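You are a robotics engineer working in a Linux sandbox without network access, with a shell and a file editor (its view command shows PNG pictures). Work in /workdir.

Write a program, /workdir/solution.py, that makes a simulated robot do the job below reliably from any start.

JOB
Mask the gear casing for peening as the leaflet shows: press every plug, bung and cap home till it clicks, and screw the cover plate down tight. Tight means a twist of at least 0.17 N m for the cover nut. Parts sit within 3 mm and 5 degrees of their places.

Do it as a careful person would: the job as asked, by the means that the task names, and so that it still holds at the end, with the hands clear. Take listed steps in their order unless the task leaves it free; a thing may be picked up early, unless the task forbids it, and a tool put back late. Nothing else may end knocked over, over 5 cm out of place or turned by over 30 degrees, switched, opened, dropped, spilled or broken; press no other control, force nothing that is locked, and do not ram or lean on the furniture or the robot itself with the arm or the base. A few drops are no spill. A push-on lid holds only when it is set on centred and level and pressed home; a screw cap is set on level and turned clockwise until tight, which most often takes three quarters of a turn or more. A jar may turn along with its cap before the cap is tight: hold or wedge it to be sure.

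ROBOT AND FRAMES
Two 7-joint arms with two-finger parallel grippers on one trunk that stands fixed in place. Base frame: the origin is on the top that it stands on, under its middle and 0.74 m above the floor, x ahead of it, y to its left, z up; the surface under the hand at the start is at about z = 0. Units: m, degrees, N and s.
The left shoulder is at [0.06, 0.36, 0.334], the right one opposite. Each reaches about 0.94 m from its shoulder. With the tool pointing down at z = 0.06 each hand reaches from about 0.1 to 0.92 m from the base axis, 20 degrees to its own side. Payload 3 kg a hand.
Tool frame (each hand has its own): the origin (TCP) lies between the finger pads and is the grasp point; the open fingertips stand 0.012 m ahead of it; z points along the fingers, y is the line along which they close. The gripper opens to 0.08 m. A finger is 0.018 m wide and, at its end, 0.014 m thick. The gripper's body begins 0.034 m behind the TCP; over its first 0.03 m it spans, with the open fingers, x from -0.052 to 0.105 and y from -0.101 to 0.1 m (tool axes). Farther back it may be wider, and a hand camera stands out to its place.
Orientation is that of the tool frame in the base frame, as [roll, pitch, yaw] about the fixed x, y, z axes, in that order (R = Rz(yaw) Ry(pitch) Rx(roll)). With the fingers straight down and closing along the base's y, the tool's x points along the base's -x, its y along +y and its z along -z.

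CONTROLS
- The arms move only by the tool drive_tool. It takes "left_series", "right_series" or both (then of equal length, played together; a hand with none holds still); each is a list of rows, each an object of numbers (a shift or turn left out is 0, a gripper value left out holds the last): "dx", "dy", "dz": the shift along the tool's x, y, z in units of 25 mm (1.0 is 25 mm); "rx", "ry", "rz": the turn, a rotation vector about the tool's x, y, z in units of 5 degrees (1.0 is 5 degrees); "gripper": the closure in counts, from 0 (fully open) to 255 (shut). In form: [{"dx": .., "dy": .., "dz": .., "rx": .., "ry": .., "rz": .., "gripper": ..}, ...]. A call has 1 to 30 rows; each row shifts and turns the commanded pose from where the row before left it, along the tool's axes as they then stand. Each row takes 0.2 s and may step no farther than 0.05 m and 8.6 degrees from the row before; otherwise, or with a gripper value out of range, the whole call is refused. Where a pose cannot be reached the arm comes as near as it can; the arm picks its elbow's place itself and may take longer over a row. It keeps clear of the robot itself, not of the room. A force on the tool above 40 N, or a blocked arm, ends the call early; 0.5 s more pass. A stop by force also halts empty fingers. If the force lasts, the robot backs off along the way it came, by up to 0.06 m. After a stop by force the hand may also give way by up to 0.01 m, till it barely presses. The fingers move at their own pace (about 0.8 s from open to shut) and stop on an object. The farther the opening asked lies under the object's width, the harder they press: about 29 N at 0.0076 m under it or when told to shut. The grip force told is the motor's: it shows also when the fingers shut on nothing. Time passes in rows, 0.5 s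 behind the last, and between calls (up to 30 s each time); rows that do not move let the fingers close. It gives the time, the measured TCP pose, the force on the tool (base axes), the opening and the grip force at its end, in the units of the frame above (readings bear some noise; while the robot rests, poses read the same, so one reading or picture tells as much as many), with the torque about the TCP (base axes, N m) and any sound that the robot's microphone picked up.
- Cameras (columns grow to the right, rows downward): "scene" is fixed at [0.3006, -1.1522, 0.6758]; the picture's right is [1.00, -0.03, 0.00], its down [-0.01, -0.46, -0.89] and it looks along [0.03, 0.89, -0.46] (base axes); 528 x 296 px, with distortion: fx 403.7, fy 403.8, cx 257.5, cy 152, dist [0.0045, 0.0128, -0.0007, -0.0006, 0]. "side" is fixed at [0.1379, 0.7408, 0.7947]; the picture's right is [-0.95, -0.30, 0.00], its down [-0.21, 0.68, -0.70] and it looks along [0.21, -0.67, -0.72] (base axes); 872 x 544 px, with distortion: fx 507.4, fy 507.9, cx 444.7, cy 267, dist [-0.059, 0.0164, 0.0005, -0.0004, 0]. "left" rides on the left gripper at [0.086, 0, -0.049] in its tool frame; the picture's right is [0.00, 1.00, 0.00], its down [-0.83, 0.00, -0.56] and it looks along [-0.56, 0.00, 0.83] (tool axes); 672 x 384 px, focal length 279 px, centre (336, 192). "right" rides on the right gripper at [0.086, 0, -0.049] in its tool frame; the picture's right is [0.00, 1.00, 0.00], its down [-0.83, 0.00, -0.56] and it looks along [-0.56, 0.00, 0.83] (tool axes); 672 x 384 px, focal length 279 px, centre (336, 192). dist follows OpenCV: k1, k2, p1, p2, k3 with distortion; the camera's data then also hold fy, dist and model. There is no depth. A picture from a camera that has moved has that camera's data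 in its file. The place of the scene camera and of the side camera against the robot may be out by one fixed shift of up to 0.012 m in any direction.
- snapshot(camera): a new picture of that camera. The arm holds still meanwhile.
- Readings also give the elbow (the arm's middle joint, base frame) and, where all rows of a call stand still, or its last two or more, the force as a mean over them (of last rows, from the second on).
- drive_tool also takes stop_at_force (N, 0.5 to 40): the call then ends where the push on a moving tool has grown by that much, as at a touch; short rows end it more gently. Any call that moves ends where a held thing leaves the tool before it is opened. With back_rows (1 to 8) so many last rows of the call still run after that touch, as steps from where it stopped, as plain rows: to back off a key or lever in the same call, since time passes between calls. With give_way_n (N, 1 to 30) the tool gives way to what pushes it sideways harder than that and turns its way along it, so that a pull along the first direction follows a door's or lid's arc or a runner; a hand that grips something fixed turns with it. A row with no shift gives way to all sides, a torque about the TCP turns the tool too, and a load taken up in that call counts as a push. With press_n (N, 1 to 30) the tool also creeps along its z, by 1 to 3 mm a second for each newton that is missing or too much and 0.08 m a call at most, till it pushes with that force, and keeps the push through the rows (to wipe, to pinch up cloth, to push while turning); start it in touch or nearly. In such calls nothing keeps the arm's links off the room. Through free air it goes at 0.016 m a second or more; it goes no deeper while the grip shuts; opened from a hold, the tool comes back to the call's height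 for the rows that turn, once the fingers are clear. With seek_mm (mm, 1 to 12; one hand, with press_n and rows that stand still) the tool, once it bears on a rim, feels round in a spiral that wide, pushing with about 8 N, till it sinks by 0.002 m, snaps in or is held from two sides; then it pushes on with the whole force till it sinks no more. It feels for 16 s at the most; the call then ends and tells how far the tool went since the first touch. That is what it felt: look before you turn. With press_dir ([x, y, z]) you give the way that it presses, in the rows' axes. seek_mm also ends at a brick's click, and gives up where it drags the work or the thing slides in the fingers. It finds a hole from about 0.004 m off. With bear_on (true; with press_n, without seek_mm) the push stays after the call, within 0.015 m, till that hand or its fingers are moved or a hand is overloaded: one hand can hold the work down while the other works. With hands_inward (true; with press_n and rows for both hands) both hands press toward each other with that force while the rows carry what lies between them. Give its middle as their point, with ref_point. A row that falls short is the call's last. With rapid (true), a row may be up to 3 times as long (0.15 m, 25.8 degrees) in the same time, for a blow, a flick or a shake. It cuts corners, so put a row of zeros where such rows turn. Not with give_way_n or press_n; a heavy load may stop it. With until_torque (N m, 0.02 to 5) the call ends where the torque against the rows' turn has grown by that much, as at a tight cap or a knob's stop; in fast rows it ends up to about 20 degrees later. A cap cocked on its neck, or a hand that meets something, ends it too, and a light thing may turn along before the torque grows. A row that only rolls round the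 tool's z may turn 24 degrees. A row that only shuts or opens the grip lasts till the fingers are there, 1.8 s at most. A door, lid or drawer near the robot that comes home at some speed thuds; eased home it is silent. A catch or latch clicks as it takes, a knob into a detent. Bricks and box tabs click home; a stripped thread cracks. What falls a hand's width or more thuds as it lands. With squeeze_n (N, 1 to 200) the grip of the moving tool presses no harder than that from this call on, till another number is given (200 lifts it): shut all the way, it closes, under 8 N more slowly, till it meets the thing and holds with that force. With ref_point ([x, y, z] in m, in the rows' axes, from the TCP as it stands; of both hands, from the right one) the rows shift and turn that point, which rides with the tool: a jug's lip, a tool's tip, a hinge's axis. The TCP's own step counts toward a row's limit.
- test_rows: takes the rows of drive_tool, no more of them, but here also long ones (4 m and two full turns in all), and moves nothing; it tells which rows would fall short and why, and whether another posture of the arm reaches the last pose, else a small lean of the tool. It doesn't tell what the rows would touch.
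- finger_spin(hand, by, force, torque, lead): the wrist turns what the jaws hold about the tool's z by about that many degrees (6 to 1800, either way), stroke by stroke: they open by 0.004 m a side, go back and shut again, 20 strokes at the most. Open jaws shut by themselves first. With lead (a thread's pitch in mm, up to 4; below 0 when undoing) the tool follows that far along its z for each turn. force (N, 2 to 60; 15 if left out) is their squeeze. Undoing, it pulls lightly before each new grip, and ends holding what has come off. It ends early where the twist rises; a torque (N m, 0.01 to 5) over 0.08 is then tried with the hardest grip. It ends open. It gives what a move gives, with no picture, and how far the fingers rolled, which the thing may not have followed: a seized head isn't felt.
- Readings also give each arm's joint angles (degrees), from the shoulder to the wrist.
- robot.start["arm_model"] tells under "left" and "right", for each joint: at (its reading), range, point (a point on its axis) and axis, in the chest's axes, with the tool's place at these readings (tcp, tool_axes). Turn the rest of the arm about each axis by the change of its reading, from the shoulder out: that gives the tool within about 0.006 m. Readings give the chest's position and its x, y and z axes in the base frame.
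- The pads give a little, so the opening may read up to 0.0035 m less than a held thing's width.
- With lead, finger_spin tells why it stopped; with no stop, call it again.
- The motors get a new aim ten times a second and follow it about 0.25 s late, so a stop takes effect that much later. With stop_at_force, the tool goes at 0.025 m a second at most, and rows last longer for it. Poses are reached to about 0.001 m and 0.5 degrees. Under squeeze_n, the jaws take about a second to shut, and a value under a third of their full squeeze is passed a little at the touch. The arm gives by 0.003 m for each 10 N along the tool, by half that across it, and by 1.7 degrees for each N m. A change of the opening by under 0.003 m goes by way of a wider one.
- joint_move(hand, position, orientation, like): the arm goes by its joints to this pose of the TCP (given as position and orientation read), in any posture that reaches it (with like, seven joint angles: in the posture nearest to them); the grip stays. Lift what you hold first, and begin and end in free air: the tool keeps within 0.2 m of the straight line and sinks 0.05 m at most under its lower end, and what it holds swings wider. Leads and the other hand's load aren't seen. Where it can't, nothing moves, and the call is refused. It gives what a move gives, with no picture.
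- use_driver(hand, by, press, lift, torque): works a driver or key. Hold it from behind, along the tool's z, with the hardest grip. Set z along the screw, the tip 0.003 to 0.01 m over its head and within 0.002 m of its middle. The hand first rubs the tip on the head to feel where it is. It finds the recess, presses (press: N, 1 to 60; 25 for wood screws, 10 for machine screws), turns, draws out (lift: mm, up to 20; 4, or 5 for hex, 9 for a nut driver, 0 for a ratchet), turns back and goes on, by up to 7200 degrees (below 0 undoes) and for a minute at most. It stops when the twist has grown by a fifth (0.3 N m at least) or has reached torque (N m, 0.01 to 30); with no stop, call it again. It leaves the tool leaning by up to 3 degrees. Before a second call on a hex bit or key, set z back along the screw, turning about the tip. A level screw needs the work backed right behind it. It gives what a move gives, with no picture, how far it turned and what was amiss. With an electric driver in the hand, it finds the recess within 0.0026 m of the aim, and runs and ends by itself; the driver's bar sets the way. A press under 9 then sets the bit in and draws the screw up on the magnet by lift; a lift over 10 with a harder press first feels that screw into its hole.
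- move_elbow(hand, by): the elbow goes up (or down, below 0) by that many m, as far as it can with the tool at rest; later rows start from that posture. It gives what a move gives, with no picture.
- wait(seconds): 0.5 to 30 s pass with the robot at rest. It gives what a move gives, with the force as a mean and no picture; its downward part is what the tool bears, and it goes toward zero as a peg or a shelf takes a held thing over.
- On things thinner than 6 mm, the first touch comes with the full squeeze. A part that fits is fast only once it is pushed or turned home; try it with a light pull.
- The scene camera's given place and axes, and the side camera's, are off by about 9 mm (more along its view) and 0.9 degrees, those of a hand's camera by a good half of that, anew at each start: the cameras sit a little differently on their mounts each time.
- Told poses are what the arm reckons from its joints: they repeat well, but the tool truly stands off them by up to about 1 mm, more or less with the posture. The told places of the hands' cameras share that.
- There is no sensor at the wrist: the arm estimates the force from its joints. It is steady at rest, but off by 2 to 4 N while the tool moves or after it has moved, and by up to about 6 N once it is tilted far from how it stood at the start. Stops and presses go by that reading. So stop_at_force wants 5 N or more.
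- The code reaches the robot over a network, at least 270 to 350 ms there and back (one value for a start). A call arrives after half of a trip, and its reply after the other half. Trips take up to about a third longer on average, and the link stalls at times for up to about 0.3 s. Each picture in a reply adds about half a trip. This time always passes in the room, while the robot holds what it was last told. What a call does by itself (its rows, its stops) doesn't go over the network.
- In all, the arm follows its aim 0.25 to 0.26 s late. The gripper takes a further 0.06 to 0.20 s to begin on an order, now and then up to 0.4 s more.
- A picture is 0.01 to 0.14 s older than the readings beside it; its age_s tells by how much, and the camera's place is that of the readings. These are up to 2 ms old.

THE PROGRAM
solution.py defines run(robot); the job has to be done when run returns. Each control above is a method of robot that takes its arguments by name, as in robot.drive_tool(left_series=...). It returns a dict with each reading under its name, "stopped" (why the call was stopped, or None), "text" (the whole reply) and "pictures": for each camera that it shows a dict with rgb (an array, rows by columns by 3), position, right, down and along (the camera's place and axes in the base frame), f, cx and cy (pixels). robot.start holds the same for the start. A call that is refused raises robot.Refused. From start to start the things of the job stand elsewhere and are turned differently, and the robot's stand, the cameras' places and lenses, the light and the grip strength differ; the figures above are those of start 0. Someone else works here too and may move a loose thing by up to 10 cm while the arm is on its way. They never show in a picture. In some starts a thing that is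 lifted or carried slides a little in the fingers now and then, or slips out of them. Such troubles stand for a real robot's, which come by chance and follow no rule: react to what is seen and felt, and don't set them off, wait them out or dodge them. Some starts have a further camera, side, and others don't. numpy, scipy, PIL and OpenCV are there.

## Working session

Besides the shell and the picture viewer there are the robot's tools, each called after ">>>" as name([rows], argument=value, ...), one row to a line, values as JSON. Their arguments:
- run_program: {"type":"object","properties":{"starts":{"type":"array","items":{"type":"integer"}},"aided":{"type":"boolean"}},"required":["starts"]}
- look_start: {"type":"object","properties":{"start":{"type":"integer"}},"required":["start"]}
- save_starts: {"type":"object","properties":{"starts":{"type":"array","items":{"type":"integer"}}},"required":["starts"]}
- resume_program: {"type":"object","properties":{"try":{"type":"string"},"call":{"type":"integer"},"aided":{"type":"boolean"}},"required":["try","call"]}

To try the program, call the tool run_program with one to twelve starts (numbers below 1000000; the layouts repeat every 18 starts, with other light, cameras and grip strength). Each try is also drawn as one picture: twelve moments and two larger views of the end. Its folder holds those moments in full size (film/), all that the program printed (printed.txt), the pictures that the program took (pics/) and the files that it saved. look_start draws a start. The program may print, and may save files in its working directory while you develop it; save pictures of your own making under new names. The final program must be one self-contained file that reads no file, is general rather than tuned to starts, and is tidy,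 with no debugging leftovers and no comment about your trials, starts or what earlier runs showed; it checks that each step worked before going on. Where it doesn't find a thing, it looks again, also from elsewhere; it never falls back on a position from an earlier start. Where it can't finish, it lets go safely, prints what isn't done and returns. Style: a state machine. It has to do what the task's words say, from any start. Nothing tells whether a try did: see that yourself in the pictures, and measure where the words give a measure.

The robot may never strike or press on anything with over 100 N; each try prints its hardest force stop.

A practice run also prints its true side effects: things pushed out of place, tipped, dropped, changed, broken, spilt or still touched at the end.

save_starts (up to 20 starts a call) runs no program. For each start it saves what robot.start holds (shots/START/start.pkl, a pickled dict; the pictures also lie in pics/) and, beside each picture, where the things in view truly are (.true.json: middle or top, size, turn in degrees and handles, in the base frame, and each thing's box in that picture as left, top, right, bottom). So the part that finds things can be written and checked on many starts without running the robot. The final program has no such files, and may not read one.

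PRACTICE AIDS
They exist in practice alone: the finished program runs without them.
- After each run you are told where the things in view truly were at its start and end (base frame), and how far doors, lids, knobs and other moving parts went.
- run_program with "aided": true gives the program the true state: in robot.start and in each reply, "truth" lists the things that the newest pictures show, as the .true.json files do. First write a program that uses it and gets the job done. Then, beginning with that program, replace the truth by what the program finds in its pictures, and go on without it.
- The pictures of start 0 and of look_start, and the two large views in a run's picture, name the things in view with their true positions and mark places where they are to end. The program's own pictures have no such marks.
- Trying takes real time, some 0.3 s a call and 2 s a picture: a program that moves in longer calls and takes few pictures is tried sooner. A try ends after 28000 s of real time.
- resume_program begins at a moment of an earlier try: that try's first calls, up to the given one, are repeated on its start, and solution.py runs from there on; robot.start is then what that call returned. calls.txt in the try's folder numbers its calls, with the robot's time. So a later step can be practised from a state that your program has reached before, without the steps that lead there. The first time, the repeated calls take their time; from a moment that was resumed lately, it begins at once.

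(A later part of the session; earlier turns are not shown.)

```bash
            if seat.done and not any(self.room.shows_at(view, seat.kind, pose) for view in views):
                print(f"A {seat.kind.name} is off its seat.")
                self.room.clear(seat)
                return State.SEARCH
        return State.FINISH

    # -- choosing

    def choose(self):
        room = self.room
        self.remap()
        waiting = [seat for seat in room.seats if not seat.done and seat.tries < MOST_TRIES
                   and (seat.kind is not NUT or room.seats[0].done)]
        if not waiting:
            return State.INSPECT if self.inspections < 3 else State.FINISH
        seats = [seat for seat in waiting if seat.kind is waiting[0].kind]
        if seats[0].filled:
            return State.TIGHTEN if self.aim_at_nut(seats[0]) else State.CHOOSE
        parts = sorted((part for part in room.loose if part.kind is seats[0].kind), key=self.urgency)
        for part in parts:
            if not part.examined and (part.tilt > 6 or len(part.sights) < 2):
                self.part = part
                return State.EXAMINE
        for part, to_seat in self.moves_for(parts):
            planner = self.planner(part)
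            self.plan = planner.plan([(seat, room.seat_pose(seat), seat.tries) for seat in seats if not seat.filled]
                                     if to_seat else planner.free_spots())
            if self.plan:
                self.part = part
                (self.plan.seat or seats[0]).tries += 1 if to_seat else 0.5
                return State.APPROACH
        if self.searches < MOST_SEARCHES:
            return State.SEARCH
        for seat in seats:
            seat.tries = MOST_TRIES
        self.searches = 0
        return State.CHOOSE

    def urgency(self, part):
        """Lying parts come first, as few seats suit their grips; then the parts near the working hand."""
        return part.tilt < 30, abs(part.pose.p[1] - self.rig.arms[self.hand].shoulder[1])

    def moves_for(self, parts):
        """What to try in turn: a part to its seat, a part to a free spot, a neighbour out of the way."""
        yield from product(parts, [True])
        yield from product(parts, [False])
        for part, neighbour in product(parts, self.room.loose):
            if neighbour not in parts and np.linalg.norm(neighbour.pose.p - part.pose.p) < 0.07:
                yield neighbour, False

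    # -- fetching

    def approach(self):
        rig, plan = self.rig, self.plan
        self.go(plan.hand, plan.pick.above)
        rig.glide(plan.hand, plan.pick.tool.shifted(UP * LOOK_HEIGHT), opening=plan.pick.opening)
        before = self.part.pose
        self.room.review(rig.look(plan.hand))
        self.plan = None
        if self.part in self.room.loose and np.linalg.norm(self.part.pose.p - before.p) < 8 * MM:
            self.plan = self.planner(self.part).plan([(plan.seat, plan.target, 0)], [plan.hand], plan.pick.tool)
        if self.plan:
            if abs(self.plan.pick.opening - plan.pick.opening) > MM:
                rig.set_fingers(plan.hand, self.plan.pick.opening)
            return State.GRIP
        self.rise()
        return State.CHOOSE

    def grip(self):
        rig, part, pick = self.rig, self.part, self.plan.pick.tool
        rig.trim(self.hand, pick.shifted(UP * (LOOK_HEIGHT - 5 * MM)))
        touched = rig.lower(self.hand, pick, 5 * MM, force=10)["stopped"]
        if touched and rig.tool(self.hand).p[2] > pick.p[2] + 2 * MM:
            print(f"The fingers touched something on the way to the {part.kind.name}.")
        else:
            rig.set_fingers(self.hand, 0)
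            if self.holding():
                self.held = squared(rig.tool(self.hand).inverse().then(part.pose), part.kind)
                self.room.loose.remove(part)
                self.rise()
                return State.CARRY
            print(f"The fingers didn't get the {part.kind.name}.")
        self.let_go()
        part.examined = False
        return State.EXAMINE

    def carry(self):
        rig, plan, kind = self.rig, self.plan, self.part.kind
        self.go(self.hand, plan.place.above)
        over = kind.entry - kind.seated + 15 * MM if plan.seat else LOOK_HEIGHT
        rig.glide(self.hand, plan.place.tool.shifted(UP * over))
        view = rig.look(self.hand)
        if not self.holding():
            return self.lost()
        seen = self.room.in_hand(view, kind, view.tool.then(self.held))
        if seen:
            self.held = view.tool.inverse().then(seen)
        if not plan.seat:
            return State.LAY
        self.shift = casing_shift(view, self.room.seats, self.room.casing)
        return State.SET

    # -- putting on

    def tool_for(self, target):
        """The tool's pose that brings the held part to a target, turned as little as may be."""
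        part = self.rig.tool(self.hand).then(self.held)
        if self.part.kind is PLATE:
            turned = min(target.R @ turn(2, (0, 180)), key=lambda axes: turn_between(axes, part.R))
            return Pose(target.p, turned).then(self.held.inverse())
        return leaned(part, target.p, target.R[:, 2]).then(self.held.inverse())

    def set(self):
        rig, seat, kind = self.rig, self.plan.seat, self.part.kind
        home = self.tool_for(self.plan.target.shifted(self.shift))
        entry = home.shifted(UP * (kind.entry - kind.seated))
        rig.trim(self.hand, entry.shifted(UP * 3 * MM))
        if kind is PLATE or kind is NUT:
            self.feel_in(6)
            seated = rig.tool(self.hand).p[2] < (home.p[2] + 2.5 * MM if kind is PLATE else entry.p[2] - 2 * MM)
        else:
            seated = self.press_home(home)
        if not self.holding():
            return self.lost()
        if seated:
            return State.RELEASE
        print(f"The {kind.name} didn't go home.")
        seat.tries += 1
        self.rise()
        return State.CARRY if seat.tries % 3 else State.RECOVER

    def feel_in(self, force):
        """Lets the held part feel its way in, straight down."""
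        down = self.rig.tool(self.hand).R.T @ -UP
        return self.rig.drive(self.hand, [{}] * 10, press_n=force, seek_mm=3, press_dir=down.tolist())

    def press_home(self, home):
        """Presses till the part clicks; where it meets the rim, it feels its way in first."""
        for force in PRESS_FORCES:
            reply = self.rig.lower(self.hand, home.shifted(-UP * force * 0.3 * MM), 1, force)
            if "snap" in reply["text"]:
                return True
            if self.rig.tool(self.hand).p[2] > home.p[2] + 5 * MM:
                self.rig.lift(self.hand, self.rig.tool(self.hand).p[2] + 6 * MM)
                if "snap" in self.feel_in(12)["text"]:
                    return True
            home = Pose(np.r_[self.rig.tool(self.hand).p[:2], home.p[2]], home.R)
        return False

    def release(self):
        room, seat = self.room, self.plan.seat
        self.let_go()
        view = self.rig.look(self.hand)
        pose = self.plan.target.shifted(UP * 6 * MM * (seat.kind is NUT))
        if not room.shows_at(view, seat.kind, pose):
            print(f"The {seat.kind.name} didn't stay on its seat.")
            return State.SEARCH
        room.fitted.append(Part(seat.kind, pose))
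        seat.filled, seat.done = True, seat.kind is not NUT
        self.searches = 0
        room.review(view)
        return State.CHOOSE

    def lay(self):
        self.rig.lower(self.hand, self.tool_for(self.plan.target).shifted(-UP * MM), 6 * MM, force=6)
        self.part = Part(self.part.kind, self.rig.tool(self.hand).then(self.held))
        self.room.loose.append(self.part)
        self.let_go()
        return State.EXAMINE

    # -- screwing

    def aim_at_nut(self, seat):
        """Plans a grip from straight above on the nut at this seat, at the start of a stroke."""
        seat.tries += 1
        self.part = self.room.part_on(seat)
        options = []
        for hand, yaw in product(HANDS, range(0, 360, 10)):
            tool = Pose(self.part.pose.p + UP * (16 * MM - NUT.length / 2), pointing_down(yaw))
            above, cost = self.space.posture(hand, tool, self.rig.joints[hand], TRAVEL_HEIGHTS)
            if above is not None:
                options.append((cost + abs(above[6] - STROKE[hand == "left"]) / 30, hand, tool, above))
        if options:
            cost, hand, tool, above = min(options, key=lambda option: option[0])
            stance = Stance(cost, tool, NUT.width + 10 * MM, above)
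            self.plan = Plan(cost, hand, self.part, seat, self.room.seat_pose(seat), stance, stance)
        return bool(options)

    def screw(self, degrees, step, torque):
        """Turns clockwise and follows the thread; gives how far it got, and whether the torque stopped it."""
        before = self.rig.joints[self.hand][6]
        row = {"rz": step / ROW_TURN, "dz": step / 360 * THREAD_PITCH / ROW_SHIFT}
        reply = self.rig.drive(self.hand, [row] * max(1, int(degrees / step)), until_torque=torque)
        return abs(self.rig.joints[self.hand][6] - before), bool(reply["stopped"])

    def tighten(self):
        rig, plan, hand = self.rig, self.plan, self.plan.hand
        self.go(hand, plan.pick.above)
        rig.glide(hand, plan.pick.tool.shifted(UP * 30 * MM), opening=plan.pick.opening)
        start = plan.pick.tool.shifted(casing_shift(rig.look(hand), self.room.seats, self.room.casing))
        rig.trim(hand, start.shifted(UP * 15 * MM))
        rig.lower(hand, start, 3 * MM, force=10)
        lowest = start.p[2] + plan.target.p[2] - self.part.pose.p[2]
        turned, tight = 0.0, False
        while not tight and turned < 10 * 360:
            rig.set_fingers(hand, 0)
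            if not self.holding():
                break
            left = abs(STROKE[hand == "right"] - rig.joints[hand][6])
            angle, snug = self.screw(left, 22, SNUG_TORQUE)
            turned += angle
            tool = rig.tool(hand)
            rig.set_fingers(hand, plan.pick.opening)
            back = angle if not snug else min(angle, 90)
            rig.drive(hand, [{"rz": -back / 12 / ROW_TURN}] * 12)
            rig.trim(hand, Pose(np.r_[start.p[:2], max(lowest, start.p[2] - turned / 360 * THREAD_PITCH)], rig.tool(hand).R))
            if snug:
                rig.set_fingers(hand, 0)
                tight = self.screw(60, 3, TIGHT_TORQUE)[1]
        self.let_go()
        view = rig.look(hand)
        self.part.pose = plan.target
        plan.seat.done = tight and self.room.shows_at(view, NUT, plan.target)
        return State.CHOOSE

    # -- troubles and the end

    def recover(self):
        if not self.room.surveyed:
            return State.SURVEY
        if self.held is None:
            self.rise()
            return State.CHOOSE
        if not self.holding():
            return self.lost()
        self.rise()
        self.part.pose = self.rig.tool(self.hand).then(self.held)
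        self.plan = self.planner(self.part).way_down(self.hand, self.held)
        if self.plan is None:
            raise Halted("there is no place to put the part down")
        return State.CARRY

    def finish(self):
        if self.held is not None:
            tool = self.rig.tool(self.hand)
            self.rig.lower(self.hand, Pose(np.r_[tool.p[:2], 10 * MM], tool.R), 1, force=6)
            self.let_go()
        self.rise()
        self.go(self.hand, PARKED)
        return State.DONE


def run(robot):
    Job(robot).run()
E
python3 - <<'E'
from ed import *
sub('a_geo.py','from functools','from enum import Enum, auto\nfrom functools')
sub('a_geo.py','''def turn(axis''','''def other_hand(hand):
    return HANDS[hand == "left"]


def turn(axis''')
sub('g_plan.py','self.arms[HANDS[hand == "left"]]','self.arms[other_hand(hand)]')
sub('d_camera.py','''class Camera:''','''def axes_of(picture):
    return Rotation.from_matrix(np.array([picture["right"], picture["down"], picture["along"]]).T).as_matrix()


class Camera:''')
sub('d_camera.py','''        axes = np.array([picture["right"], picture["down"], picture["along"]]).T
        told = Pose(np.array(picture["position"]), Rotation.from_matrix(axes).as_matrix())
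        self.hand = hand
        self.told = self.mount = tool.inverse().then(told)''','''        self.hand = hand
        self.told = self.mount = tool.inverse().then(Pose(np.array(picture["position"]), axes_of(picture)))''')
sub('f_room.py','''        self.casing = None
''','''        self.casing, self.surveyed = None, False
''')
sub('f_room.py','''    # -- round parts in pictures''','''    def part_on(self, seat):
        middle = self.seat_pose(seat).p
        return min(self.fitted, key=lambda part: np.linalg.norm(part.pose.p - middle))

    def clear(self, seat):
        """Takes note that a seat is empty after all."""
        self.fitted.remove(self.part_on(seat))
        seat.filled = seat.done = False

    # -- round parts in pictures''')
sub('e_shapes.py','''def fit_held(''','''def squared(held, kind):
    """A part's pose in the tool frame once the pads have centred it and turned it square to them."""
    held = leaned(held, held.p * [1, 0, 1], unit(held.R[:, 2] * [1, 0, 1]))
    if kind is PLATE:
        width = np.array([0, np.sign(held.R[1, 0]), 0])
        held.R = np.column_stack([width, np.cross(held.R[:, 2], width), held.R[:, 2]])
    return held


def fit_held(''')
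sub('g_plan.py','''    def free_spots(self):''','''    def way_down(self, hand, held):
        """A plan to put the part, which is held already, on a free spot; or None."""
        grip = Grip(0, 0, held.inverse())
        plans = [Plan(extra + place.cost, hand, self.part, None, target, None, place)
                 for _, target, extra in self.free_spots() for place in self.stances([hand], target, grip).values()]
        return min(plans, key=lambda plan: plan.cost, default=None)

    def free_spots(self):''')
E
cat > debug.py <<'E'


# ======================= development harness (not part of the final program)
import pickle as _pickle, time as _time, traceback as _tb
np.set_printoptions(suppress=True, precision=1, linewidth=200)
_L = []
_VIEWS = []
_JOB = []
def _log(*a):
    _L.append(' '.join(str(x) for x in a))
def _flush():
    open('log.txt', 'w').write('\n'.join(_L) + '\n')
    _pickle.dump(_VIEWS, open('views.pkl', 'wb'))
_print = print
def print(*a):
    t = _JOB[0].rig.readings['t'] if _JOB else 0
    _log('PRINT', *a); _print(f'[{t:.0f}]', *[str(x)[:160] for x in a])
_call = Rig.call
_N = [0]
def _mm(v): return np.array(v) * 1000
def _wrapcall(self, control, **k):
    h = k.get('hand') or k.get('camera') or ('left' if 'left_series' in k else 'right' if 'right_series' in k else None)
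    try:
        r = _call(self, control, **k)
    except Halted as e:
        _log('   REFUSED', control, h, str(e)[:300]); raise
    _N[0] += 1
    R = self.readings
    if control == 'snapshot':
        _VIEWS.append(dict(n=_N[0], hand=h, state=_JOB[1], picture={a: b for a, b in r['pictures'][h].items() if a != 'rgb'},
                           readings={a: b for a, b in R.items() if a not in ('pictures', 'arm_model', 'text')}))
        _log(f'  {_N[0]} snapshot {h}')
    elif control != 'wait':
        extra = [l[:220] for l in r['text'].split('\n') if l and not l.startswith(('left_', 'right_', 'chest', 't:', 'left joints', 'right joints', 'stops so far'))]
        opts = {a: (round(b, 2) if isinstance(b, float) else b) for a, b in k.items() if a not in ('hand', 'position', 'orientation', 'like', 'left_series', 'right_series', 'press_dir')}
        n = len(k.get(h + '_series', [])) if h else 0
        drift = ''
        if control == 'joint_move': drift = 'd%.0f' % abs(np.array(k['like']) - R[h + '_joint angles']).max()
        _log(f"  {_N[0]} t{R['t']:.1f} {control[:5]}{n or ''} {h[0]}", _mm(R[h + '_position']), 'q', np.round(R[h + '_joint angles']).astype(int), drift,
             'F', np.array(R[h + '_ft_force']), 'g%.1f' % (R[h + '_gripper_width'] * 1000), opts or '', *extra)
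    return r
Rig.call = _wrapcall
def _wrapstate(name):
    f = getattr(Job, name)
    def g(self):
        _JOB[:] = [self, name]
        if name in _STOP: raise SystemError
        _log(name.upper(), self.part.kind.name if self.part and name not in ('choose', 'search') else '')
        t = _time.process_time(); s = f(self)
        if name in ('survey', 'search', 'examine'):
            _log('  casing', _mm(self.room.casing.p), round(heading(self.room.casing.R[:, 0]), 2))
            for p in self.room.loose:
                if name != 'examine' or np.linalg.norm(p.pose.p - self.part.pose.p) < 0.11:
                    _log('   ', p.kind.name, _mm(p.pose.p), 't%.0f n%d' % (p.tilt, len(p.sights)), '%.1f' % p.proof if p.proof else '')
        if name == 'survey':
            _pickle.dump(dict(casing=(self.room.casing.p, self.room.casing.R), mounts={h: (c.mount.p, c.mount.R) for h, c in self.rig.cameras.items()}), open('cal.pkl', 'wb'))
        if name in ('choose', 'approach') and self.plan and s in (State.APPROACH, State.GRIP):
            pl = self.plan; gr = pl.part.pose.inverse().then(pl.pick.tool)
            _log('  plan', pl.hand, pl.part.kind.name, _mm(pl.part.pose.p), 't%.0f' % pl.part.tilt, '->', _mm(pl.target.p), 'cost %.1f %.1f %.1f' % (pl.cost, pl.pick.cost, pl.place.cost),
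                 'th%.0f o%.1f z%.1f w%.0f' % (angle_between(-gr.R[:, 2], UP), np.hypot(*gr.p[:2]) * 1000, (gr.p[2] + pl.part.kind.length / 2) * 1000, (pl.pick.opening - pl.part.kind.width) * 1000), 'cpu %.1f' % (_time.process_time() - t))
        if name in ('grip', 'carry') and self.held is not None:
            _log('  held', _mm(self.held.p), 'lean %.1f %.1f' % (np.degrees(np.arctan2(self.held.R[0, 2], -self.held.R[2, 2])), np.degrees(self.held.R[1, 2])), 'shift' if name == 'carry' else '', _mm(self.shift) if name == 'carry' and self.plan.seat else '')
            if name == 'carry': _VIEWS[-1]['held'] = (self.part.kind.name, self.held.p, self.held.R)
        return s
    setattr(Job, name, g)
for _s in State:
    if _s is not State.DONE: _wrapstate(_s.name.lower())
def _spy(owner, name, fmt):
    f = getattr(owner, name) if owner else globals()[name]
    def g(*a, **k):
        r = f(*a, **k); _log('   ', name, fmt(a, r)); return r
    if owner: setattr(owner, name, g)
    else: globals()[name] = g
_spy(None, 'calibrate', lambda a, r: r[1])
_spy(Room, 'in_hand', lambda a, r: r is not None)
_spy(Room, 'shows_at', lambda a, r: (a[2].name, r))
def run(robot):
    try:
        Job(robot).run()
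    except SystemError:
        pass
    except Exception:
        _log(_tb.format_exc()); _print(_tb.format_exc()[-900:])
    finally:
        _flush()
E
cat > build.sh <<'E'
#!/bin/bash
# build.sh            final program;  build.sh dev [stop states]   with logging
cd /workdir
if [ "$1" = dev ]; then (cat src/*.py; echo "_STOP='$2'.split()"; cat debug.py; cat extra.py 2>/dev/null) > solution.py; else cat src/*.py > solution.py; fi
python3 -c "import ast;ast.parse(open('solution.py').read())" && python3 -m pyflakes solution.py 2>/dev/null; wc -l solution.py
E
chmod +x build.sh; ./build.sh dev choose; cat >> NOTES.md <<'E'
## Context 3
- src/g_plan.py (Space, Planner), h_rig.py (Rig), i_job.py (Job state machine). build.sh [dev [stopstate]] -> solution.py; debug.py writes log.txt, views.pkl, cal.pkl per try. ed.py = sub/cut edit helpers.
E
```

```text
2087 solution.py
```

>>> run_program(starts=[0])

```text
start 0: the program ran to its end; ended at 74 s after 47 calls; force stops 0; side effects: none; picture: runs/012_start0/film.png
truly, at the start (base frame, m): cover plate middle [0.292, -0.215, 0.009], turned 0.0 degrees; small plug middle [0.268, 0.404, 0.017], turned -66.0 degrees; small plug middle [0.515, 0.31, 0.017], turned -19.0 degrees; small plug middle [0.24, 0.361, 0.017], turned -151.0 degrees; small plug middle [0.441, 0.446, 0.017], turned -55.0 degrees; small plug middle [0.232, 0.203, 0.027], turned -162.0 degrees; small plug middle [0.201, 0.272, 0.017], turned -108.0 degrees; wide plug middle [0.388, 0.484, 0.017], turned 171.0 degrees; wide plug middle [0.394, 0.455, 0.013], turned 74.0 degrees; large bung middle [0.191, 0.071, 0.017], turned -43.0 degrees; small bung middle [0.502, -0.188, 0.017], turned -125.0 degrees; stud cap middle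 [0.179, -0.321, 0.011], turned -56.0 degrees; stud cap middle [0.337, -0.414, 0.011], turned -68.0 degrees; stud cap middle [0.477, -0.073, 0.011], turned 33.0 degrees; stud cap middle [0.247, -0.417, 0.011], turned -49.0 degrees; cover nut middle [0.161, -0.149, 0.008], turned -14.0 degrees
truly, at the end (base frame, m): cover plate middle [0.292, -0.215, 0.009], turned 0.0 degrees; small plug middle [0.268, 0.404, 0.017], turned -66.0 degrees; small plug middle [0.515, 0.31, 0.017], turned -19.0 degrees; small plug middle [0.24, 0.361, 0.017], turned -151.0 degrees; small plug middle [0.441, 0.446, 0.017], turned -55.0 degrees; small plug middle [0.232, 0.203, 0.027], turned -162.0 degrees; small plug middle [0.201, 0.272, 0.017], turned -108.0 degrees; wide plug middle [0.388, 0.484, 0.017], turned 171.0 degrees; wide plug middle [0.394, 0.455, 0.013], turned 74.0 degrees; large bung middle [0.191, 0.071, 0.017], turned -43.0 degrees; small bung middle [0.502, -0.188, 0.017], turned -125.0 degrees; stud cap middle [0.179, -0.321, 0.011], turned -56.0 degrees; stud cap middle [0.337, -0.414, 0.011], turned -68.0 degrees; stud cap middle [0.477, -0.073, 0.011], turned 33.0 degrees; stud cap middle [0.247, -0.417, 0.011], turned -49.0 degrees; cover nut middle [0.161, -0.149, 0.008], turned -14.0 degrees
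```

```bash
cd /workdir; wc -l src/*.py; cat runs/012_start0/log.txt | cut -c1-170; cat runs/012_start0/printed.txt; ls runs/012_start0/pics | head -30 | tr '\n' ' '
```

```text
  117 src/a_geo.py
  105 src/b_arm.py
  117 src/c_things.py
  299 src/d_camera.py
  190 src/e_shapes.py
  360 src/f_room.py
  263 src/g_plan.py
  133 src/h_rig.py
  417 src/i_job.py
 2001 total
SURVEY 
  1 t1.8 drive5 l [419.7 253.4 380.6] q [  8 -33   8 143   4  70  12]  F [ 1.6 -0.7  1. ] g79.9 
  2 t4.0 drive7 r [ 419.6 -203.5  339.8] q [ 16 -28   7 145   4  62  20]  F [ 0.1 -0.4  0.5] g79.9 
  3 t6.9 joint l [331.8 749.  399.8] q [-53 -15  -2 125   0  70 -20] d2 F [2.5 0.4 0.6] g79.9 
  4 t8.8 joint r [ 379.8 -480.6  299.9] q [-10 -13  -6 136  -9  90 -12] d1 F [-1.1  0.4 -0.8] g79.9 
  6 snapshot right
  7 t12.2 joint r [ 400.1 -419.5  299.8] q [ -9 -31   0 153  -1  64  -9] d1 F [-0.1  1.4 -0.1] g79.9 
  9 snapshot right
  10 t16.3 joint r [400.1 -99.7 299.8] q [ 36 -15   0 139   5  63  33] d0 F [-0.3  0.2 -1. ] g79.9 
  12 snapshot right
  13 t19.8 joint r [ 330.4 -129.5  270.6] q [ 13  -4  15 133  20  92  21] d1 F [-1.8 -1.6 -0.2] g79.9 
  15 snapshot right
  16 t30.8 joint r [344.5  56.4 199.7] q [103   2 -49 142  32  29 103] d5 F [-0.4  1.8  0.9] g79.9 
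  18 snapshot right
  19 t35.2 joint r [351.8  65.7 199.8] q [ 46  11   6 124  15  58  42] d0 F [-0.1  0.4 -0.2] g79.9 
  21 snapshot right
  22 t39.3 joint r [344.5  76.1 199.6] q [ 50  15   9 118  -8  66 -12] d1 F [0.6 0.  0.5] g79.9 
  24 snapshot right
  25 t44.4 joint r [ 543.4 -540.7  359.7] q [-20  -7   1 122  -5  64 -18] d4 F [-0.3  0.5  0.8] g79.9 
  26 t47.0 joint r [ 333.8 -748.4  399.6] q [-52 -15  -2 125  -1  70 -19] d2 F [ 1.4  0.5 -0.3] g79.9 
  27 t48.9 joint l [379.6 559.8 299.6] q [-31  -8   6 131 -13  88 -21] d1 F [ 0.1 -2.9  0.9] g79.9 
  29 snapshot left
  30 t52.2 joint l [399.8 499.7 300.2] q [-24 -26   3 149  -1  63 -21] d1 F [-1.9  0.5 -0.4] g79.9 
  32 snapshot left
  33 t56.4 joint l [399.9 180.  300.2] q [ 25 -22   1 145   4  64  24] d0 F [1.  0.3 1.9] g79.9 
  35 snapshot left
  36 t59.9 joint l [329.9 210.3 270.4] q [ 20 -10   0 139  14  93  15] d0 F [ 0.6 -1.2  0.9] g79.9 
  38 snapshot left
  39 t63.8 joint l [344.7  55.9 200. ] q [ 21  -2  29 140  -8  59 -20] d9 F [0.9 0.5 0.9] g79.9 
  41 snapshot left
  42 t68.0 joint l [351.5  65.9 200.2] q [ 60  -4 -19 142  13  56  33] d5 F [ 2.  -1.7  0.7] g79.9 
  44 snapshot left
  45 t72.1 joint l [344.4  75.5 199.8] q [ 40 -14   3 158  33  31  90] d1 F [-0.5 -1.2  2.2] g79.9 
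  47 snapshot left
    calibrate 0.2534136287522088
  casing [340.   68.6   0. ] -0.02
    small plug [441.4 445.7  16. ] t0 n4 
    small plug [515.4 309.7  15.6] t0 n7 
    small bung [ 502.  -188.8   16.4] t0 n7 
    stud cap [476.9 -73.   10.8] t1 n7 7.8
    stud cap [ 178.  -321.8   11. ] t0 n2 1.8
    stud cap [ 246.4 -417.5   11.2] t1 n2 1.9
    stud cap [ 337.  -414.3   11.2] t1 n4 4.1
    cover nut [ 454.8 -244.4   11.5] t0 n7 
    small plug [200.7 271.8  16. ] t0 n5 
    small plug [231.8 202.8  25.7] t0 n7 
    large bung [190.3  70.6  16.3] t1 n7 
    small plug [239.9 360.8  15.9] t0 n4 
    small plug [268.  403.8  16.1] t0 n3 
    wide plug [388.2 483.2  16.6] t3 n4 
    wide plug [394.4 454.5  12.9] t73 n4 
    cover nut [ 160.7 -149.5    7.7] t1 n4 
    cover plate [ 291.9 -215.3    9.3] t0 n16 
000_left.json 000_left.png 000_right.json 000_right.png 000_scene.json 000_scene.png 000_side.json 000_side.png 007_right.json 007_right.png 011_right.json 011_right.png 015_right.json 015_right.png 018_right.json 018_right.png 022_right.json 022_right.png 026_right.json 026_right.png 029_right.json 029_right.png 036_left.json 036_left.png 039_left.json 039_left.png 043_left.json 043_left.png 046_left.json 046_left.png 
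```

```bash
cd /workdir && ./build.sh dev
```

```text
2087 solution.py
```

>>> run_program(starts=[0])

```text
start 0: the program ran to its end; ended at 3437 s after 2163 calls; force stops 1, the hardest at 40 N; side effects: none; picture: runs/013_start0/film.png
truly, at the start (base frame, m): cover plate middle [0.292, -0.215, 0.009], turned 0.0 degrees; small plug middle [0.268, 0.404, 0.017], turned -66.0 degrees; small plug middle [0.515, 0.31, 0.017], turned -19.0 degrees; small plug middle [0.24, 0.361, 0.017], turned -151.0 degrees; small plug middle [0.441, 0.446, 0.017], turned -55.0 degrees; small plug middle [0.232, 0.203, 0.027], turned -162.0 degrees; small plug middle [0.201, 0.272, 0.017], turned -108.0 degrees; wide plug middle [0.388, 0.484, 0.017], turned 171.0 degrees; wide plug middle [0.394, 0.455, 0.013], turned 74.0 degrees; large bung middle [0.191, 0.071, 0.017], turned -43.0 degrees; small bung middle [0.502, -0.188, 0.017], turned -125.0 degrees; stud cap middle [0.179, -0.321, 0.011], turned -56.0 degrees; stud cap middle [0.337, -0.414, 0.011], turned -68.0 degrees; stud cap middle [0.477, -0.073, 0.011], turned 33.0 degrees; stud cap middle [0.247, -0.417, 0.011], turned -49.0 degrees; cover nut middle [0.161, -0.149, 0.008], turned -14.0 degrees
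truly, at the end (base frame, m): cover plate middle [0.341, -0.024, 0.067], turned 91.0 degrees; small plug middle [0.268, 0.404, 0.017], turned -66.0 degrees; small plug middle [0.515, 0.31, 0.017], turned -19.0 degrees; small plug middle [0.24, 0.361, 0.017], turned -151.0 degrees; small plug middle [0.441, 0.446, 0.017], turned -55.0 degrees; small plug middle [0.232, 0.203, 0.027], turned -162.0 degrees; small plug middle [0.201, 0.272, 0.017], turned -108.0 degrees; wide plug middle [0.388, 0.484, 0.017], turned 171.0 degrees; wide plug middle [0.394, 0.455, 0.013], turned 74.0 degrees; large bung middle [0.191, 0.071, 0.017], turned -43.0 degrees; small bung middle [0.502, -0.188, 0.017], turned -125.0 degrees; stud cap middle [0.179, -0.321, 0.011], turned -56.0 degrees; stud cap middle [0.337, -0.414, 0.011], turned -68.0 degrees; stud cap middle [0.477, -0.073, 0.011], turned 33.0 degrees; stud cap middle [0.247, -0.417, 0.011], turned -49.0 degrees; cover nut middle [0.374, -0.024, 0.085], turned 15.0 degrees
[3410] tighten: the hand fell short
[3411] recover: the hand fell short
[3412] recover: the hand fell short
[3413] recover: the hand fell short
[3414] recover: the hand fell short
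[3415] recover: the hand fell short
[3416] recover: the hand fell short
[3417] recover: the hand fell short
[3418] recover: the hand fell short
[3419] recover: the hand fell short
[3420] recover: the hand fell short
[3421] recover: the hand fell short
[3422] recover: the hand fell short
[3423] recover: the hand fell short
[3424] recover: the hand fell short
[3425] recover: the hand fell short
[3426] recover: the hand fell short
[3427] recover: the hand fell short
[3428] recover: the hand fell short
[3429] recover: the hand fell short
[3430] recover: the hand fell short
[3431] recover: the hand fell short
[3432] recover: the hand fell short
[3433] recover: the hand fell short
[3434] recover: the hand fell short
[3435] recover: the hand fell short
[3436] finish: the hand fell short
[3436] Not done: cover nut, cover nut, small bung, large bung, wide plug, wide plug, stud cap, stud cap, stud cap, stud cap, small plug, small plug, small plug, small
```

```bash
cd /workdir; sed -n '/^CHOOSE/,$p' runs/013_start0/log.txt | head -110 | cut -c1-250
```

```text
CHOOSE 
  plan left cover plate [ 291.8 -215.4    9.1] t1 -> [339.8 -24.   67. ] cost 3.0 0.8 0.5 th0 o0.0 z13.6 w14 cpu 0.3
APPROACH cover plate
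  48 t91.9 joint l [ 292.  -215.5  149.8] q [ 66  26   2 111  -2  43 -20] d2 F [ 0.1 -0.5  1.4] g79.9 
  49 t93.6 drive4 l [ 291.8 -215.6   68.1] q [ 66  35   2 111  -4  35 -19]  F [ 2.4 -2.2  0.8] g60.0 
  51 snapshot left
  52 t97.2 drive1 l [ 291.8 -215.5   68. ] q [ 66  35   2 111  -4  35 -19]  F [ 2.3 -2.3  0.5] g56.2 
  plan left cover plate [ 291.9 -215.9    9.1] t1 -> [339.8 -24.   67. ] cost 3.4 1.0 0.6 th0 o0.0 z13.6 w10 cpu 0.2
GRIP cover plate
  53 t98.4 drive2 l [ 291.8 -215.4   62.6] q [ 66  36   2 110  -4  34 -19]  F [ 0.7 -0.9  0.7] g56.2 
  54 t99.6 drive2 l [ 291.9 -216.3   62.5] q [ 66  36   2 110  -4  35 -19]  F [ 1.2 -1.   0.8] g56.2 
  55 t103.0 drive13 l [ 292.1 -215.9   18. ] q [ 66  42   2 108  -5  31 -18]  F [2.3 0.3 1.5] g56.2 {'stop_at_force': 10}
  56 t104.9 drive1 l [ 292.1 -215.9   18.1] q [ 66  42   2 108  -5  31 -18]  F [2.  0.1 1.7] g45.4 
  57 t107.0 drive6 l [ 291.4 -216.5  149.7] q [ 66  26   2 111  -3  44 -20]  F [ 1.4 -1.3 -1.6] g45.4 
  held [-0.1 -0.   9. ] lean 0.1 0.0  
CARRY cover plate
  58 t109.7 joint l [339.3 -23.8 149.8] q [ 55   6  -1 142   0  32  54] d2 F [ 1.7 -0.8  0.9] g45.4 
  59 t111.1 drive3 l [339.8 -24.5 110.7] q [ 54  12   0 142   1  26  54]  F [2.  0.2 0.8] g45.4 
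  61 snapshot left
    in_hand True
  held [-1.1  0.2 10.2] lean 1.2 0.1 shift [0.4 0.1 0. ]
SET cover plate
  62 t114.3 drive3 l [339.7 -24.1 100.5] q [ 54  13   0 142   2  26  52]  F [ 1.3 -0.7  1.5] g45.4 
  63 t132.0 drive10 l [340.4 -25.8  76.3] q [ 54  18   0 141   1  23  53]  F [-0.9  2.8  0.5] g45.4 {'press_n': 6, 'seek_mm': 3} the left tool went since the first touch: [0.0004, -0.0013, -0.0002] stopped in row 10 (left hand): it sank and bears aga
RELEASE cover plate
  64 t133.2 drive1 l [340.4 -25.8  76.2] q [ 54  18   0 141   1  23  53]  F [-0.4  1.9  0.1] g54.5 
  65 t134.8 drive4 l [340.7 -25.5 150.1] q [ 54   6   0 141   1  34  53]  F [ 2.2 -0.7  1.2] g54.5 
  67 snapshot left
    shows_at ('cover plate', np.True_)
CHOOSE 
  plan left cover nut [ 160.8 -149.6    7.7] t1 -> [374.3 -24.1  79.4] cost 2.2 0.8 0.2 th0 o0.0 z13.9 w18 cpu 0.3
APPROACH cover nut
  68 t138.8 joint l [ 159.8 -149.7  149.6] q [ 54  13  25 133 -11  36  57] d0 F [1.8 0.6 0. ] g54.5 
  69 t140.4 drive4 l [ 161.2 -150.3   64.5] q [ 58  25  19 132 -21  26  64]  F [ 0.7 -0.1  1.9] g42.5 
  71 snapshot left
  plan left cover nut [ 160.9 -149.6    7.8] t1 -> [374.3 -24.1  79.4] cost 2.1 0.7 0.2 th0 o0.0 z13.9 w18 cpu 0.2
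GRIP cover nut
  72 t143.5 drive2 l [ 161.1 -150.2   59.8] q [ 57  26  20 131 -20  26  63]  F [2.1 1.1 2.3] g42.5 
  73 t144.7 drive2 l [ 161.1 -149.2   59.8] q [ 57  26  20 131 -20  26  63]  F [2.6 1.2 0.9] g42.5 
  74 t145.9 drive2 l [ 160.  -150.3   58.7] q [ 57  26  20 131 -20  26  63]  F [2.8 2.3 0.8] g42.5 
  75 t149.3 drive13 l [ 161.1 -149.3   14.7] q [ 60  33  16 129 -23  22  65]  F [0.7 0.1 1.3] g42.5 {'stop_at_force': 10}
  76 t151.2 drive1 l [ 161.1 -149.3   14.8] q [ 60  33  16 129 -23  22  65]  F [1.3 0.4 1.2] g23.8 
  77 t153.2 drive6 l [ 160.5 -149.   149.5] q [ 52  14  26 133 -10  37  56]  F [1.3 0.5 0.9] g23.8 
  held [-0.1 -0.   7. ] lean 0.3 -0.0  
CARRY cover nut
  78 t154.9 joint l [374.7 -23.9 150.4] q [ 47   9   4 138  -1  33  52] d2 F [-0.1  0.3  0.4] g23.8 
  79 t156.3 drive3 l [373.8 -24.1 110.6] q [ 47  14   4 138  -2  28  52]  F [ 0.2 -0.3  0.6] g23.8 
  81 snapshot left
    in_hand True
  held [-0.2  0.1  7.1] lean -0.7 0.0 shift [ 0.3 -0.   0. ]
SET cover nut
  82 t159.6 drive3 l [374.1 -24.2  99.2] q [ 48  16   3 138  -3  26  53]  F [-0.6 -0.4  1.2] g23.8 
  83 t164.6 drive10 l [373.7 -24.6  92.8] q [ 48  17   3 138  -4  24  53]  F [0.3 0.4 1. ] g23.8 {'press_n': 6, 'seek_mm': 3} the left tool went since the first touch: [0.0, 0.0, 0.0] stopped in row 10 (left hand): it sank and bears again, or is held
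RELEASE cover nut
  84 t166.3 drive1 l [373.7 -24.5  92.8] q [ 48  17   3 138  -4  24  53]  F [0.5 0.6 0.4] g32.9 
  85 t167.7 drive3 l [373.2 -24.7 150.4] q [ 47   8   4 139  -2  32  52]  F [1.4 0.5 1.8] g32.9 
  87 snapshot left
    shows_at ('cover nut', np.True_)
CHOOSE 
  plan left cover nut [ 454.5 -244.6   11.5] t0 -> [305.3 -24.   79.4] cost 2.4 0.7 0.5 th0 o0.0 z13.9 w18 cpu 0.2
APPROACH cover nut
  88 t172.4 joint l [ 454.2 -244.5  149.7] q [56 42  1 83 -1 55 58] d1 F [0.1 0.5 1.1] g32.9 
  89 t174.0 drive4 l [ 454.7 -245.5   68.6] q [57 50  0 82 -1 48 58]  F [0.  0.6 1.8] g42.7 
  91 snapshot left
  plan left cover nut [ 454.7 -244.7   11.6] t1 -> [305.3 -24.   79.4] cost 2.4 0.6 0.6 th0 o0.0 z13.9 w18 cpu 0.3
GRIP cover nut
  92 t177.3 drive2 l [ 454.7 -243.7   63.2] q [57 50  0 83 -2 46 58]  F [ 0.  -0.7  2.1] g42.7 
  93 t178.6 drive2 l [ 454.5 -245.2   62.7] q [57 50  0 83 -2 47 58]  F [ 0.  -0.4  2.3] g42.7 
  94 t179.8 drive2 l [ 454.5 -245.3   62.8] q [57 50  0 83 -2 47 58]  F [-0.1  0.   2.2] g42.7 
  95 t183.2 drive13 l [ 454.5 -244.2   18. ] q [57 56  0 81 -2 44 58]  F [0.7 0.3 2. ] g42.7 {'stop_at_force': 10}
  96 t184.6 drive1 l [ 454.6 -244.2   18.1] q [57 56  0 81 -2 44 58]  F [0.7 0.3 2.1] g24.2 
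  97 t186.6 drive6 l [ 455.1 -245.1  150.8] q [57 42  0 83 -2 54 58]  F [ 2.7 -0.1  0.6] g24.2 
  held [ 0.  -0.   6.5] lean -0.0 -0.0  
CARRY cover nut
  98 t189.4 joint l [305.2 -24.2 150.2] q [ 58   3  -1 146   0  31  58] d5 F [1.7 0.2 0.8] g23.8 
  99 t190.8 drive3 l [305.4 -23.9 110.4] q [ 58   9   0 146   0  25  57]  F [ 1.3 -0.1  2. ] g23.8 
  101 snapshot left
    in_hand True
  held [-0.1  0.1  6.6] lean -0.5 0.0 shift [0.4 0.1 0. ]
SET cover nut
  102 t194.0 drive3 l [305.3 -24.1  99. ] q [ 58  11   0 146   0  23  57]  F [1.5 0.2 2.3] g23.8 
  103 t198.7 drive10 l [305.6 -24.5  92.5] q [ 58  12   0 146  -1  21  58]  F [4.  0.7 3.5] g23.8 {'press_n': 6, 'seek_mm': 3} the left tool went since the first touch: [0.0, 0.0, 0.0] stopped in row 10 (left hand): it sank and bears again, or is hel
RELEASE cover nut
  104 t200.1 drive1 l [305.6 -24.5  92.5] q [ 58  12   0 146  -1  21  58]  F [3.4 0.3 2.5] g32.9 
  105 t201.5 drive3 l [305.6 -24.1 149.7] q [ 57   3   0 146   0  30  58]  F [ 0.9 -1.   0. ] g32.9 
  107 snapshot left
    shows_at ('cover nut', np.True_)
CHOOSE 
TIGHTEN cover nut
  108 t205.4 joint l [305.5 -24.4 150.2] q [ 58   3   0 146   0  31  88] d5 F [1.1 1.4 1.1] g32.9 
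  109 t207.1 drive2 l [304.9 -23.2 123.9] q [ 58   7   0 146   0  27  87]  F [1.6 1.  2.4] g34.8 
  111 snapshot left
  112 t210.3 drive3 l [305.4 -23.8 109.3] q [ 58  10   0 146   0  25  87]  F [1.3 1.7 1.7] g34.8 
  113 t212.3 drive6 l [305.8 -24.1  93.5] q [ 61  12  -3 146   2  22  86]  F [1.  1.  2.3] g34.8 {'stop_at_force': 10}
  114 t213.7 drive1 l [306.  -24.4  93.7] q [ 61  12  -3 146   2  22  86]  F [ 1.8 -0.6  2.2] g23.8 
  115 t215.0 drive11 l [306.1 -24.5  93.6] q [ 56  12   1 146   0  22  63]  F [ 3.3 -1.9  3.1] g23.8 {'until_torque': 0.14} stopped in row 3 (left hand): the torque grew by the amount asked; the commanded pose is now the measured one
  116 t216.2 drive1 l [306.  -24.4  93.5] q [ 56  12   1 146   0  22  63]  F [ 2.6 -1.2  3. ] g34.8 
  117 t219.4 drive12 l [306.1 -24.6  93.3] q [ 60  12  -2 146   2  22  84]  F [2.  0.3 1.3] g34.8 
  118 t220.6 drive2 l [305.1 -23.8  94.4] q [ 60  12  -2 146   2  22  84]  F [ 2.  -0.3  1.6] g34.8 
  119 t221.8 drive2 l [306.2 -23.7  94.4] q [ 60  12  -2 146   2  22  84]  F [ 1.5 -1.3  1.6] g34.8 
  120 t223.0 drive2 l [305.1 -23.9  93.3] q [ 60  12  -2 146   2  22  84]  F [ 1.5 -1.2  1.6] g34.8 
  121 t224.4 drive1 l [305.7 -24.8  93.7] q [ 60  12  -2 146   2  22  85]  F [ 3.4 -4.8  1.3] g24.0 
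  122 t231.7 drive20 l [305.8 -24.7  93.6] q [ 49  12   7 146  -4  22  29]  F [ 2.1 -2.1 -0.6] g23.8 {'until_torque': 0.22}
  123 t232.7 drive1 l [305.8 -24.7  93.6] q [ 49  12   8 146  -3  22  28]  F [ 1.8 -1.7 -0.3] g24.0 
  124 t235.3 drive9 l [305.9 -24.5  93.2] q [  14   17   39  145  -26   24 -153]  F [ 1.9 -4.   3.8] g23.8 {'until_torque': 0.14}
  125 t236.9 drive1 l [305.9 -24.5  93.1] q [  14   17   39  145  -26   24 -153]  F [-0.2 -0.4  2.3] g34.8 
  126 t240.1 drive12 l [305.  -23.9  92.3] q [ 45  12  11 146  -6  21  14]  F [ 1.2 -0.2  0.7] g34.8 
  127 t241.3 drive2 l [305.4 -23.8  93.9] q [ 45  12  11 146  -6  22  13]  F [ 0.9 -0.2 -0.1] g34.8 
  128 t242.7 drive1 l [305.8 -24.3  93.7] q [ 45  12  11 146  -5  22  13]  F [ 1.  -3.1  0.4] g23.8 
  129 t245.1 drive8 l [306.1 -24.9  93.2] q [  15   16   39  145  -25   24 -148]  F [ 0.6 -2.   0.3] g23.8 {'until_torque': 0.14}
```

```bash
cd /workdir && L=runs/013_start0/log.txt; grep -n "^TIGHTEN" $L | head -20; grep -n "until_torque" $L | cut -c1-190 | awk 'NR>3 && NR<45' | sed 's/the commanded.*//; s/stopped in row/STOP/'; grep -c snapshot $L
```

```text
142:TIGHTEN cover nut
163:  129 t245.1 drive8 l [306.1 -24.9  93.2] q [  15   16   39  145  -25   24 -148]  F [ 0.6 -2.   0.3] g23.8 {'until_torque': 0.14}
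170:  136 t257.1 drive7 l [306.5 -24.8  92.7] q [  16   16   38  145  -24   24 -141]  F [ 5.3 -2.7 -0.2] g24.0 {'until_torque': 0.14}
177:  143 t270.7 drive7 l [306.4 -25.   92.2] q [  14   17   40  144  -27   25 -151]  F [ 2.4 -2.4  2. ] g23.8 {'until_torque': 0.14}
183:  149 t281.9 drive6 l [306.9 -25.3  91. ] q [  15   17   38  144  -26   24 -143]  F [ 2.7 -2.8  1.4] g24.0 {'until_torque': 0.14}
190:  156 t293.7 drive6 l [306.4 -24.8  92.1] q [  18   16   36  145  -24   24 -127]  F [0.9 0.6 1.3] g23.8 {'until_torque': 0.14} STOP 6 (left hand): the torque grew by the amount
195:  161 t305.3 drive20 l [306.5 -24.5  91.5] q [ 22  15  32 145 -21  22 -99]  F [ 5.8 -4.5  1.1] g23.8 {'until_torque': 0.22}
197:  163 t308.2 drive3 l [306.3 -25.   91.4] q [  11   18   42  144  -29   24 -159]  F [1.  0.2 0.9] g23.8 {'until_torque': 0.14} STOP 3 (left hand): the torque grew by the amount
202:  168 t321.2 drive20 l [305.8 -24.1  91.3] q [   9   18   43  145  -30   24 -158]  F [ 0.4 -0.3  2.5] g23.8 {'until_torque': 0.22}
204:  170 t323.4 drive1 l [305.9 -24.   91.3] q [   6   19   46  144  -33   25 -178]  F [ 3.1 -3.1 -0.8] g23.8 {'until_torque': 0.14}
211:  177 t333.8 drive1 l [305.9 -24.3  90.9] q [   5   20   47  144  -34   26 -180]  F [0.9 0.4 0.2] g24.2 {'until_torque': 0.14}
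218:  184 t344.6 drive1 l [305.9 -23.2  91.5] q [   4   20   48  144  -34   26 -182]  F [2.  0.5 2.3] g24.0 {'until_torque': 0.14}
223:  189 t353.0 drive1 l [306.  -23.8  91.3] q [   5   20   47  144  -34   26 -185]  F [ 4.1 -2.7  2.3] g23.8 {'until_torque': 0.14}
228:  194 t361.3 drive1 l [306.  -23.7  91.1] q [   4   20   48  144  -35   26 -186]  F [3.5 0.1 2.3] g24.2 {'until_torque': 0.14}
235:  201 t371.8 drive1 l [305.9 -23.6  90.9] q [   3   21   49  144  -36   26 -188]  F [ 1.8 -1.4  1.5] g24.0 {'until_torque': 0.14}
240:  206 t380.7 drive1 l [306.1 -23.7  91. ] q [   4   20   48  144  -36   26 -191]  F [ 7.4 -0.4  1.1] g23.8 {'until_torque': 0.14}
245:  211 t389.7 drive1 l [305.9 -23.3  90.7] q [   4   20   48  144  -35   26 -185]  F [ 1.7 -1.1  1.9] g24.2 {'until_torque': 0.14} STOP 1 (left hand): the torque grew by the amo
250:  216 t402.0 drive20 l [306.8 -23.8  91.7] q [ -25   58   76  139  -76   57 -209]  F [ 6.1 -2.1  1.2] g23.8 {'until_torque': 0.22}
252:  218 t404.6 drive1 l [306.9 -23.7  91.8] q [ -28   72   81  139  -85   70 -209]  F [ 6.2 -0.6  2.8] g23.8 {'until_torque': 0.14} left hand out of reach, approached as far as the arm can
257:  223 t413.8 drive1 l [306.2 -24.2  90.7] q [ -29   75   81  139  -87   73 -209]  F [ 2.9 -2.9  1.9] g23.8 {'until_torque': 0.14} left hand out of reach, approached as far as the arm can
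264:  230 t424.8 drive1 l [306.3 -23.9  91.4] q [ -30   82   83  139  -90   79 -208]  F [ 1.   0.7 -0.3] g23.8 {'until_torque': 0.14} left hand out of reach, approached as far as the arm can
269:  235 t432.9 drive1 l [305.7 -24.3  91.3] q [ -30   81   83  139  -90   78 -208]  F [ 2.7 -2.   1.1] g23.8 {'until_torque': 0.14} left hand out of reach, approached as far as the arm can
276:  242 t443.2 drive1 l [306.5 -24.1  91.5] q [ -30   81   83  139  -90   78 -209]  F [ 3.4 -3.4  2. ] g23.8 {'until_torque': 0.14} left hand out of reach, approached as far as the arm can
281:  247 t451.2 drive1 l [306.4 -23.9  91.2] q [ -30   81   83  139  -90   78 -209]  F [ 4.  -0.4  2.3] g23.8 {'until_torque': 0.14} left hand out of reach, approached as far as the arm can
288:  254 t461.9 drive1 l [306.1 -24.   91.3] q [ -30   81   83  139  -90   78 -209]  F [ 4.7 -4.4  1.3] g23.8 {'until_torque': 0.14} left hand out of reach, approached as far as the arm can
295:  261 t472.6 drive1 l [305.6 -24.4  90.6] q [ -30   81   83  139  -90   78 -209]  F [ 3.1 -2.6  1.1] g23.8 {'until_torque': 0.14} left hand out of reach, approached as far as the arm can
300:  266 t481.2 drive1 l [306.4 -24.   90.5] q [ -30   81   83  139  -90   78 -209]  F [ 2.9 -3.1  1.3] g23.8 {'until_torque': 0.14} left hand out of reach, approached as far as the arm can
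305:  271 t489.0 drive1 l [305.9 -24.5  91.6] q [ -30   81   83  139  -90   78 -209]  F [ 3.8 -2.7  2.2] g23.8 {'until_torque': 0.14} left hand out of reach, approached as far as the arm can
310:  276 t497.2 drive1 l [306.1 -24.1  91. ] q [ -30   81   83  139  -90   78 -209]  F [ 4.  -4.   1.5] g23.8 {'until_torque': 0.14} left hand out of reach, approached as far as the arm can
317:  283 t508.1 drive1 l [306.6 -23.8  91. ] q [ -30   80   83  139  -90   77 -209]  F [ 3.7 -3.   0.7] g23.8 {'until_torque': 0.14} left hand out of reach, approached as far as the arm can
324:  290 t519.0 drive1 l [305.8 -24.7  91. ] q [ -30   80   83  139  -90   78 -209]  F [ 2.3 -0.6  0.6] g23.8 {'until_torque': 0.14} left hand out of reach, approached as far as the arm can
329:  295 t527.6 drive1 l [305.7 -24.8  91. ] q [ -30   80   83  139  -90   78 -209]  F [ 0.4 -1.8  0.6] g23.8 {'until_torque': 0.14} left hand out of reach, approached as far as the arm can
334:  300 t535.6 drive1 l [306.2 -24.1  91.2] q [ -30   80   83  139  -89   78 -209]  F [ 2.2 -3.3  0.8] g23.8 {'until_torque': 0.14} left hand out of reach, approached as far as the arm can
339:  305 t544.1 drive1 l [306.2 -24.   91.1] q [ -30   81   83  139  -90   78 -209]  F [ 2.7 -2.2  1.6] g23.8 {'until_torque': 0.14} left hand out of reach, approached as far as the arm can
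346:  312 t554.6 drive1 l [306.  -24.4  90.8] q [ -30   81   83  139  -90   78 -209]  F [ 3.2 -3.   1.2] g23.8 {'until_torque': 0.14} left hand out of reach, approached as far as the arm can
353:  319 t565.6 drive1 l [305.8 -24.6  90.9] q [ -30   81   83  139  -90   78 -209]  F [ 3.3 -5.2  2.2] g23.8 {'until_torque': 0.14} left hand out of reach, approached as far as the arm can
358:  324 t573.6 drive1 l [305.7 -24.7  91. ] q [ -30   81   83  139  -90   78 -208]  F [ 3.8 -5.2  2.5] g23.8 {'until_torque': 0.14} left hand out of reach, approached as far as the arm can
365:  331 t584.5 drive1 l [306.1 -24.   90.9] q [ -30   81   83  139  -90   78 -209]  F [ 1.7 -1.7  2.6] g23.8 {'until_torque': 0.14} left hand out of reach, approached as far as the arm can
370:  336 t592.4 drive1 l [305.7 -24.4  91.8] q [ -30   81   83  139  -90   78 -209]  F [ 2.5 -4.   1.5] g23.8 {'until_torque': 0.14} left hand out of reach, approached as far as the arm can
375:  341 t600.5 drive1 l [306.3 -24.1  90.8] q [ -30   80   83  139  -90   78 -209]  F [ 3.  -4.3  1.2] g23.8 {'until_torque': 0.14} left hand out of reach, approached as far as the arm can
382:  348 t610.9 drive1 l [306.4 -24.   90.9] q [ -30   80   83  139  -90   78 -209]  F [ 3.4 -2.8  1.4] g23.8 {'until_torque': 0.14} left hand out of reach, approached as far as the arm can
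389:  355 t621.7 drive1 l [306.5 -23.8  90.6] q [ -30   81   83  139  -90   78 -209]  F [ 5.2 -3.8  1.4] g23.8 {'until_torque': 0.14} left hand out of reach, approached as far as the arm can
24
```

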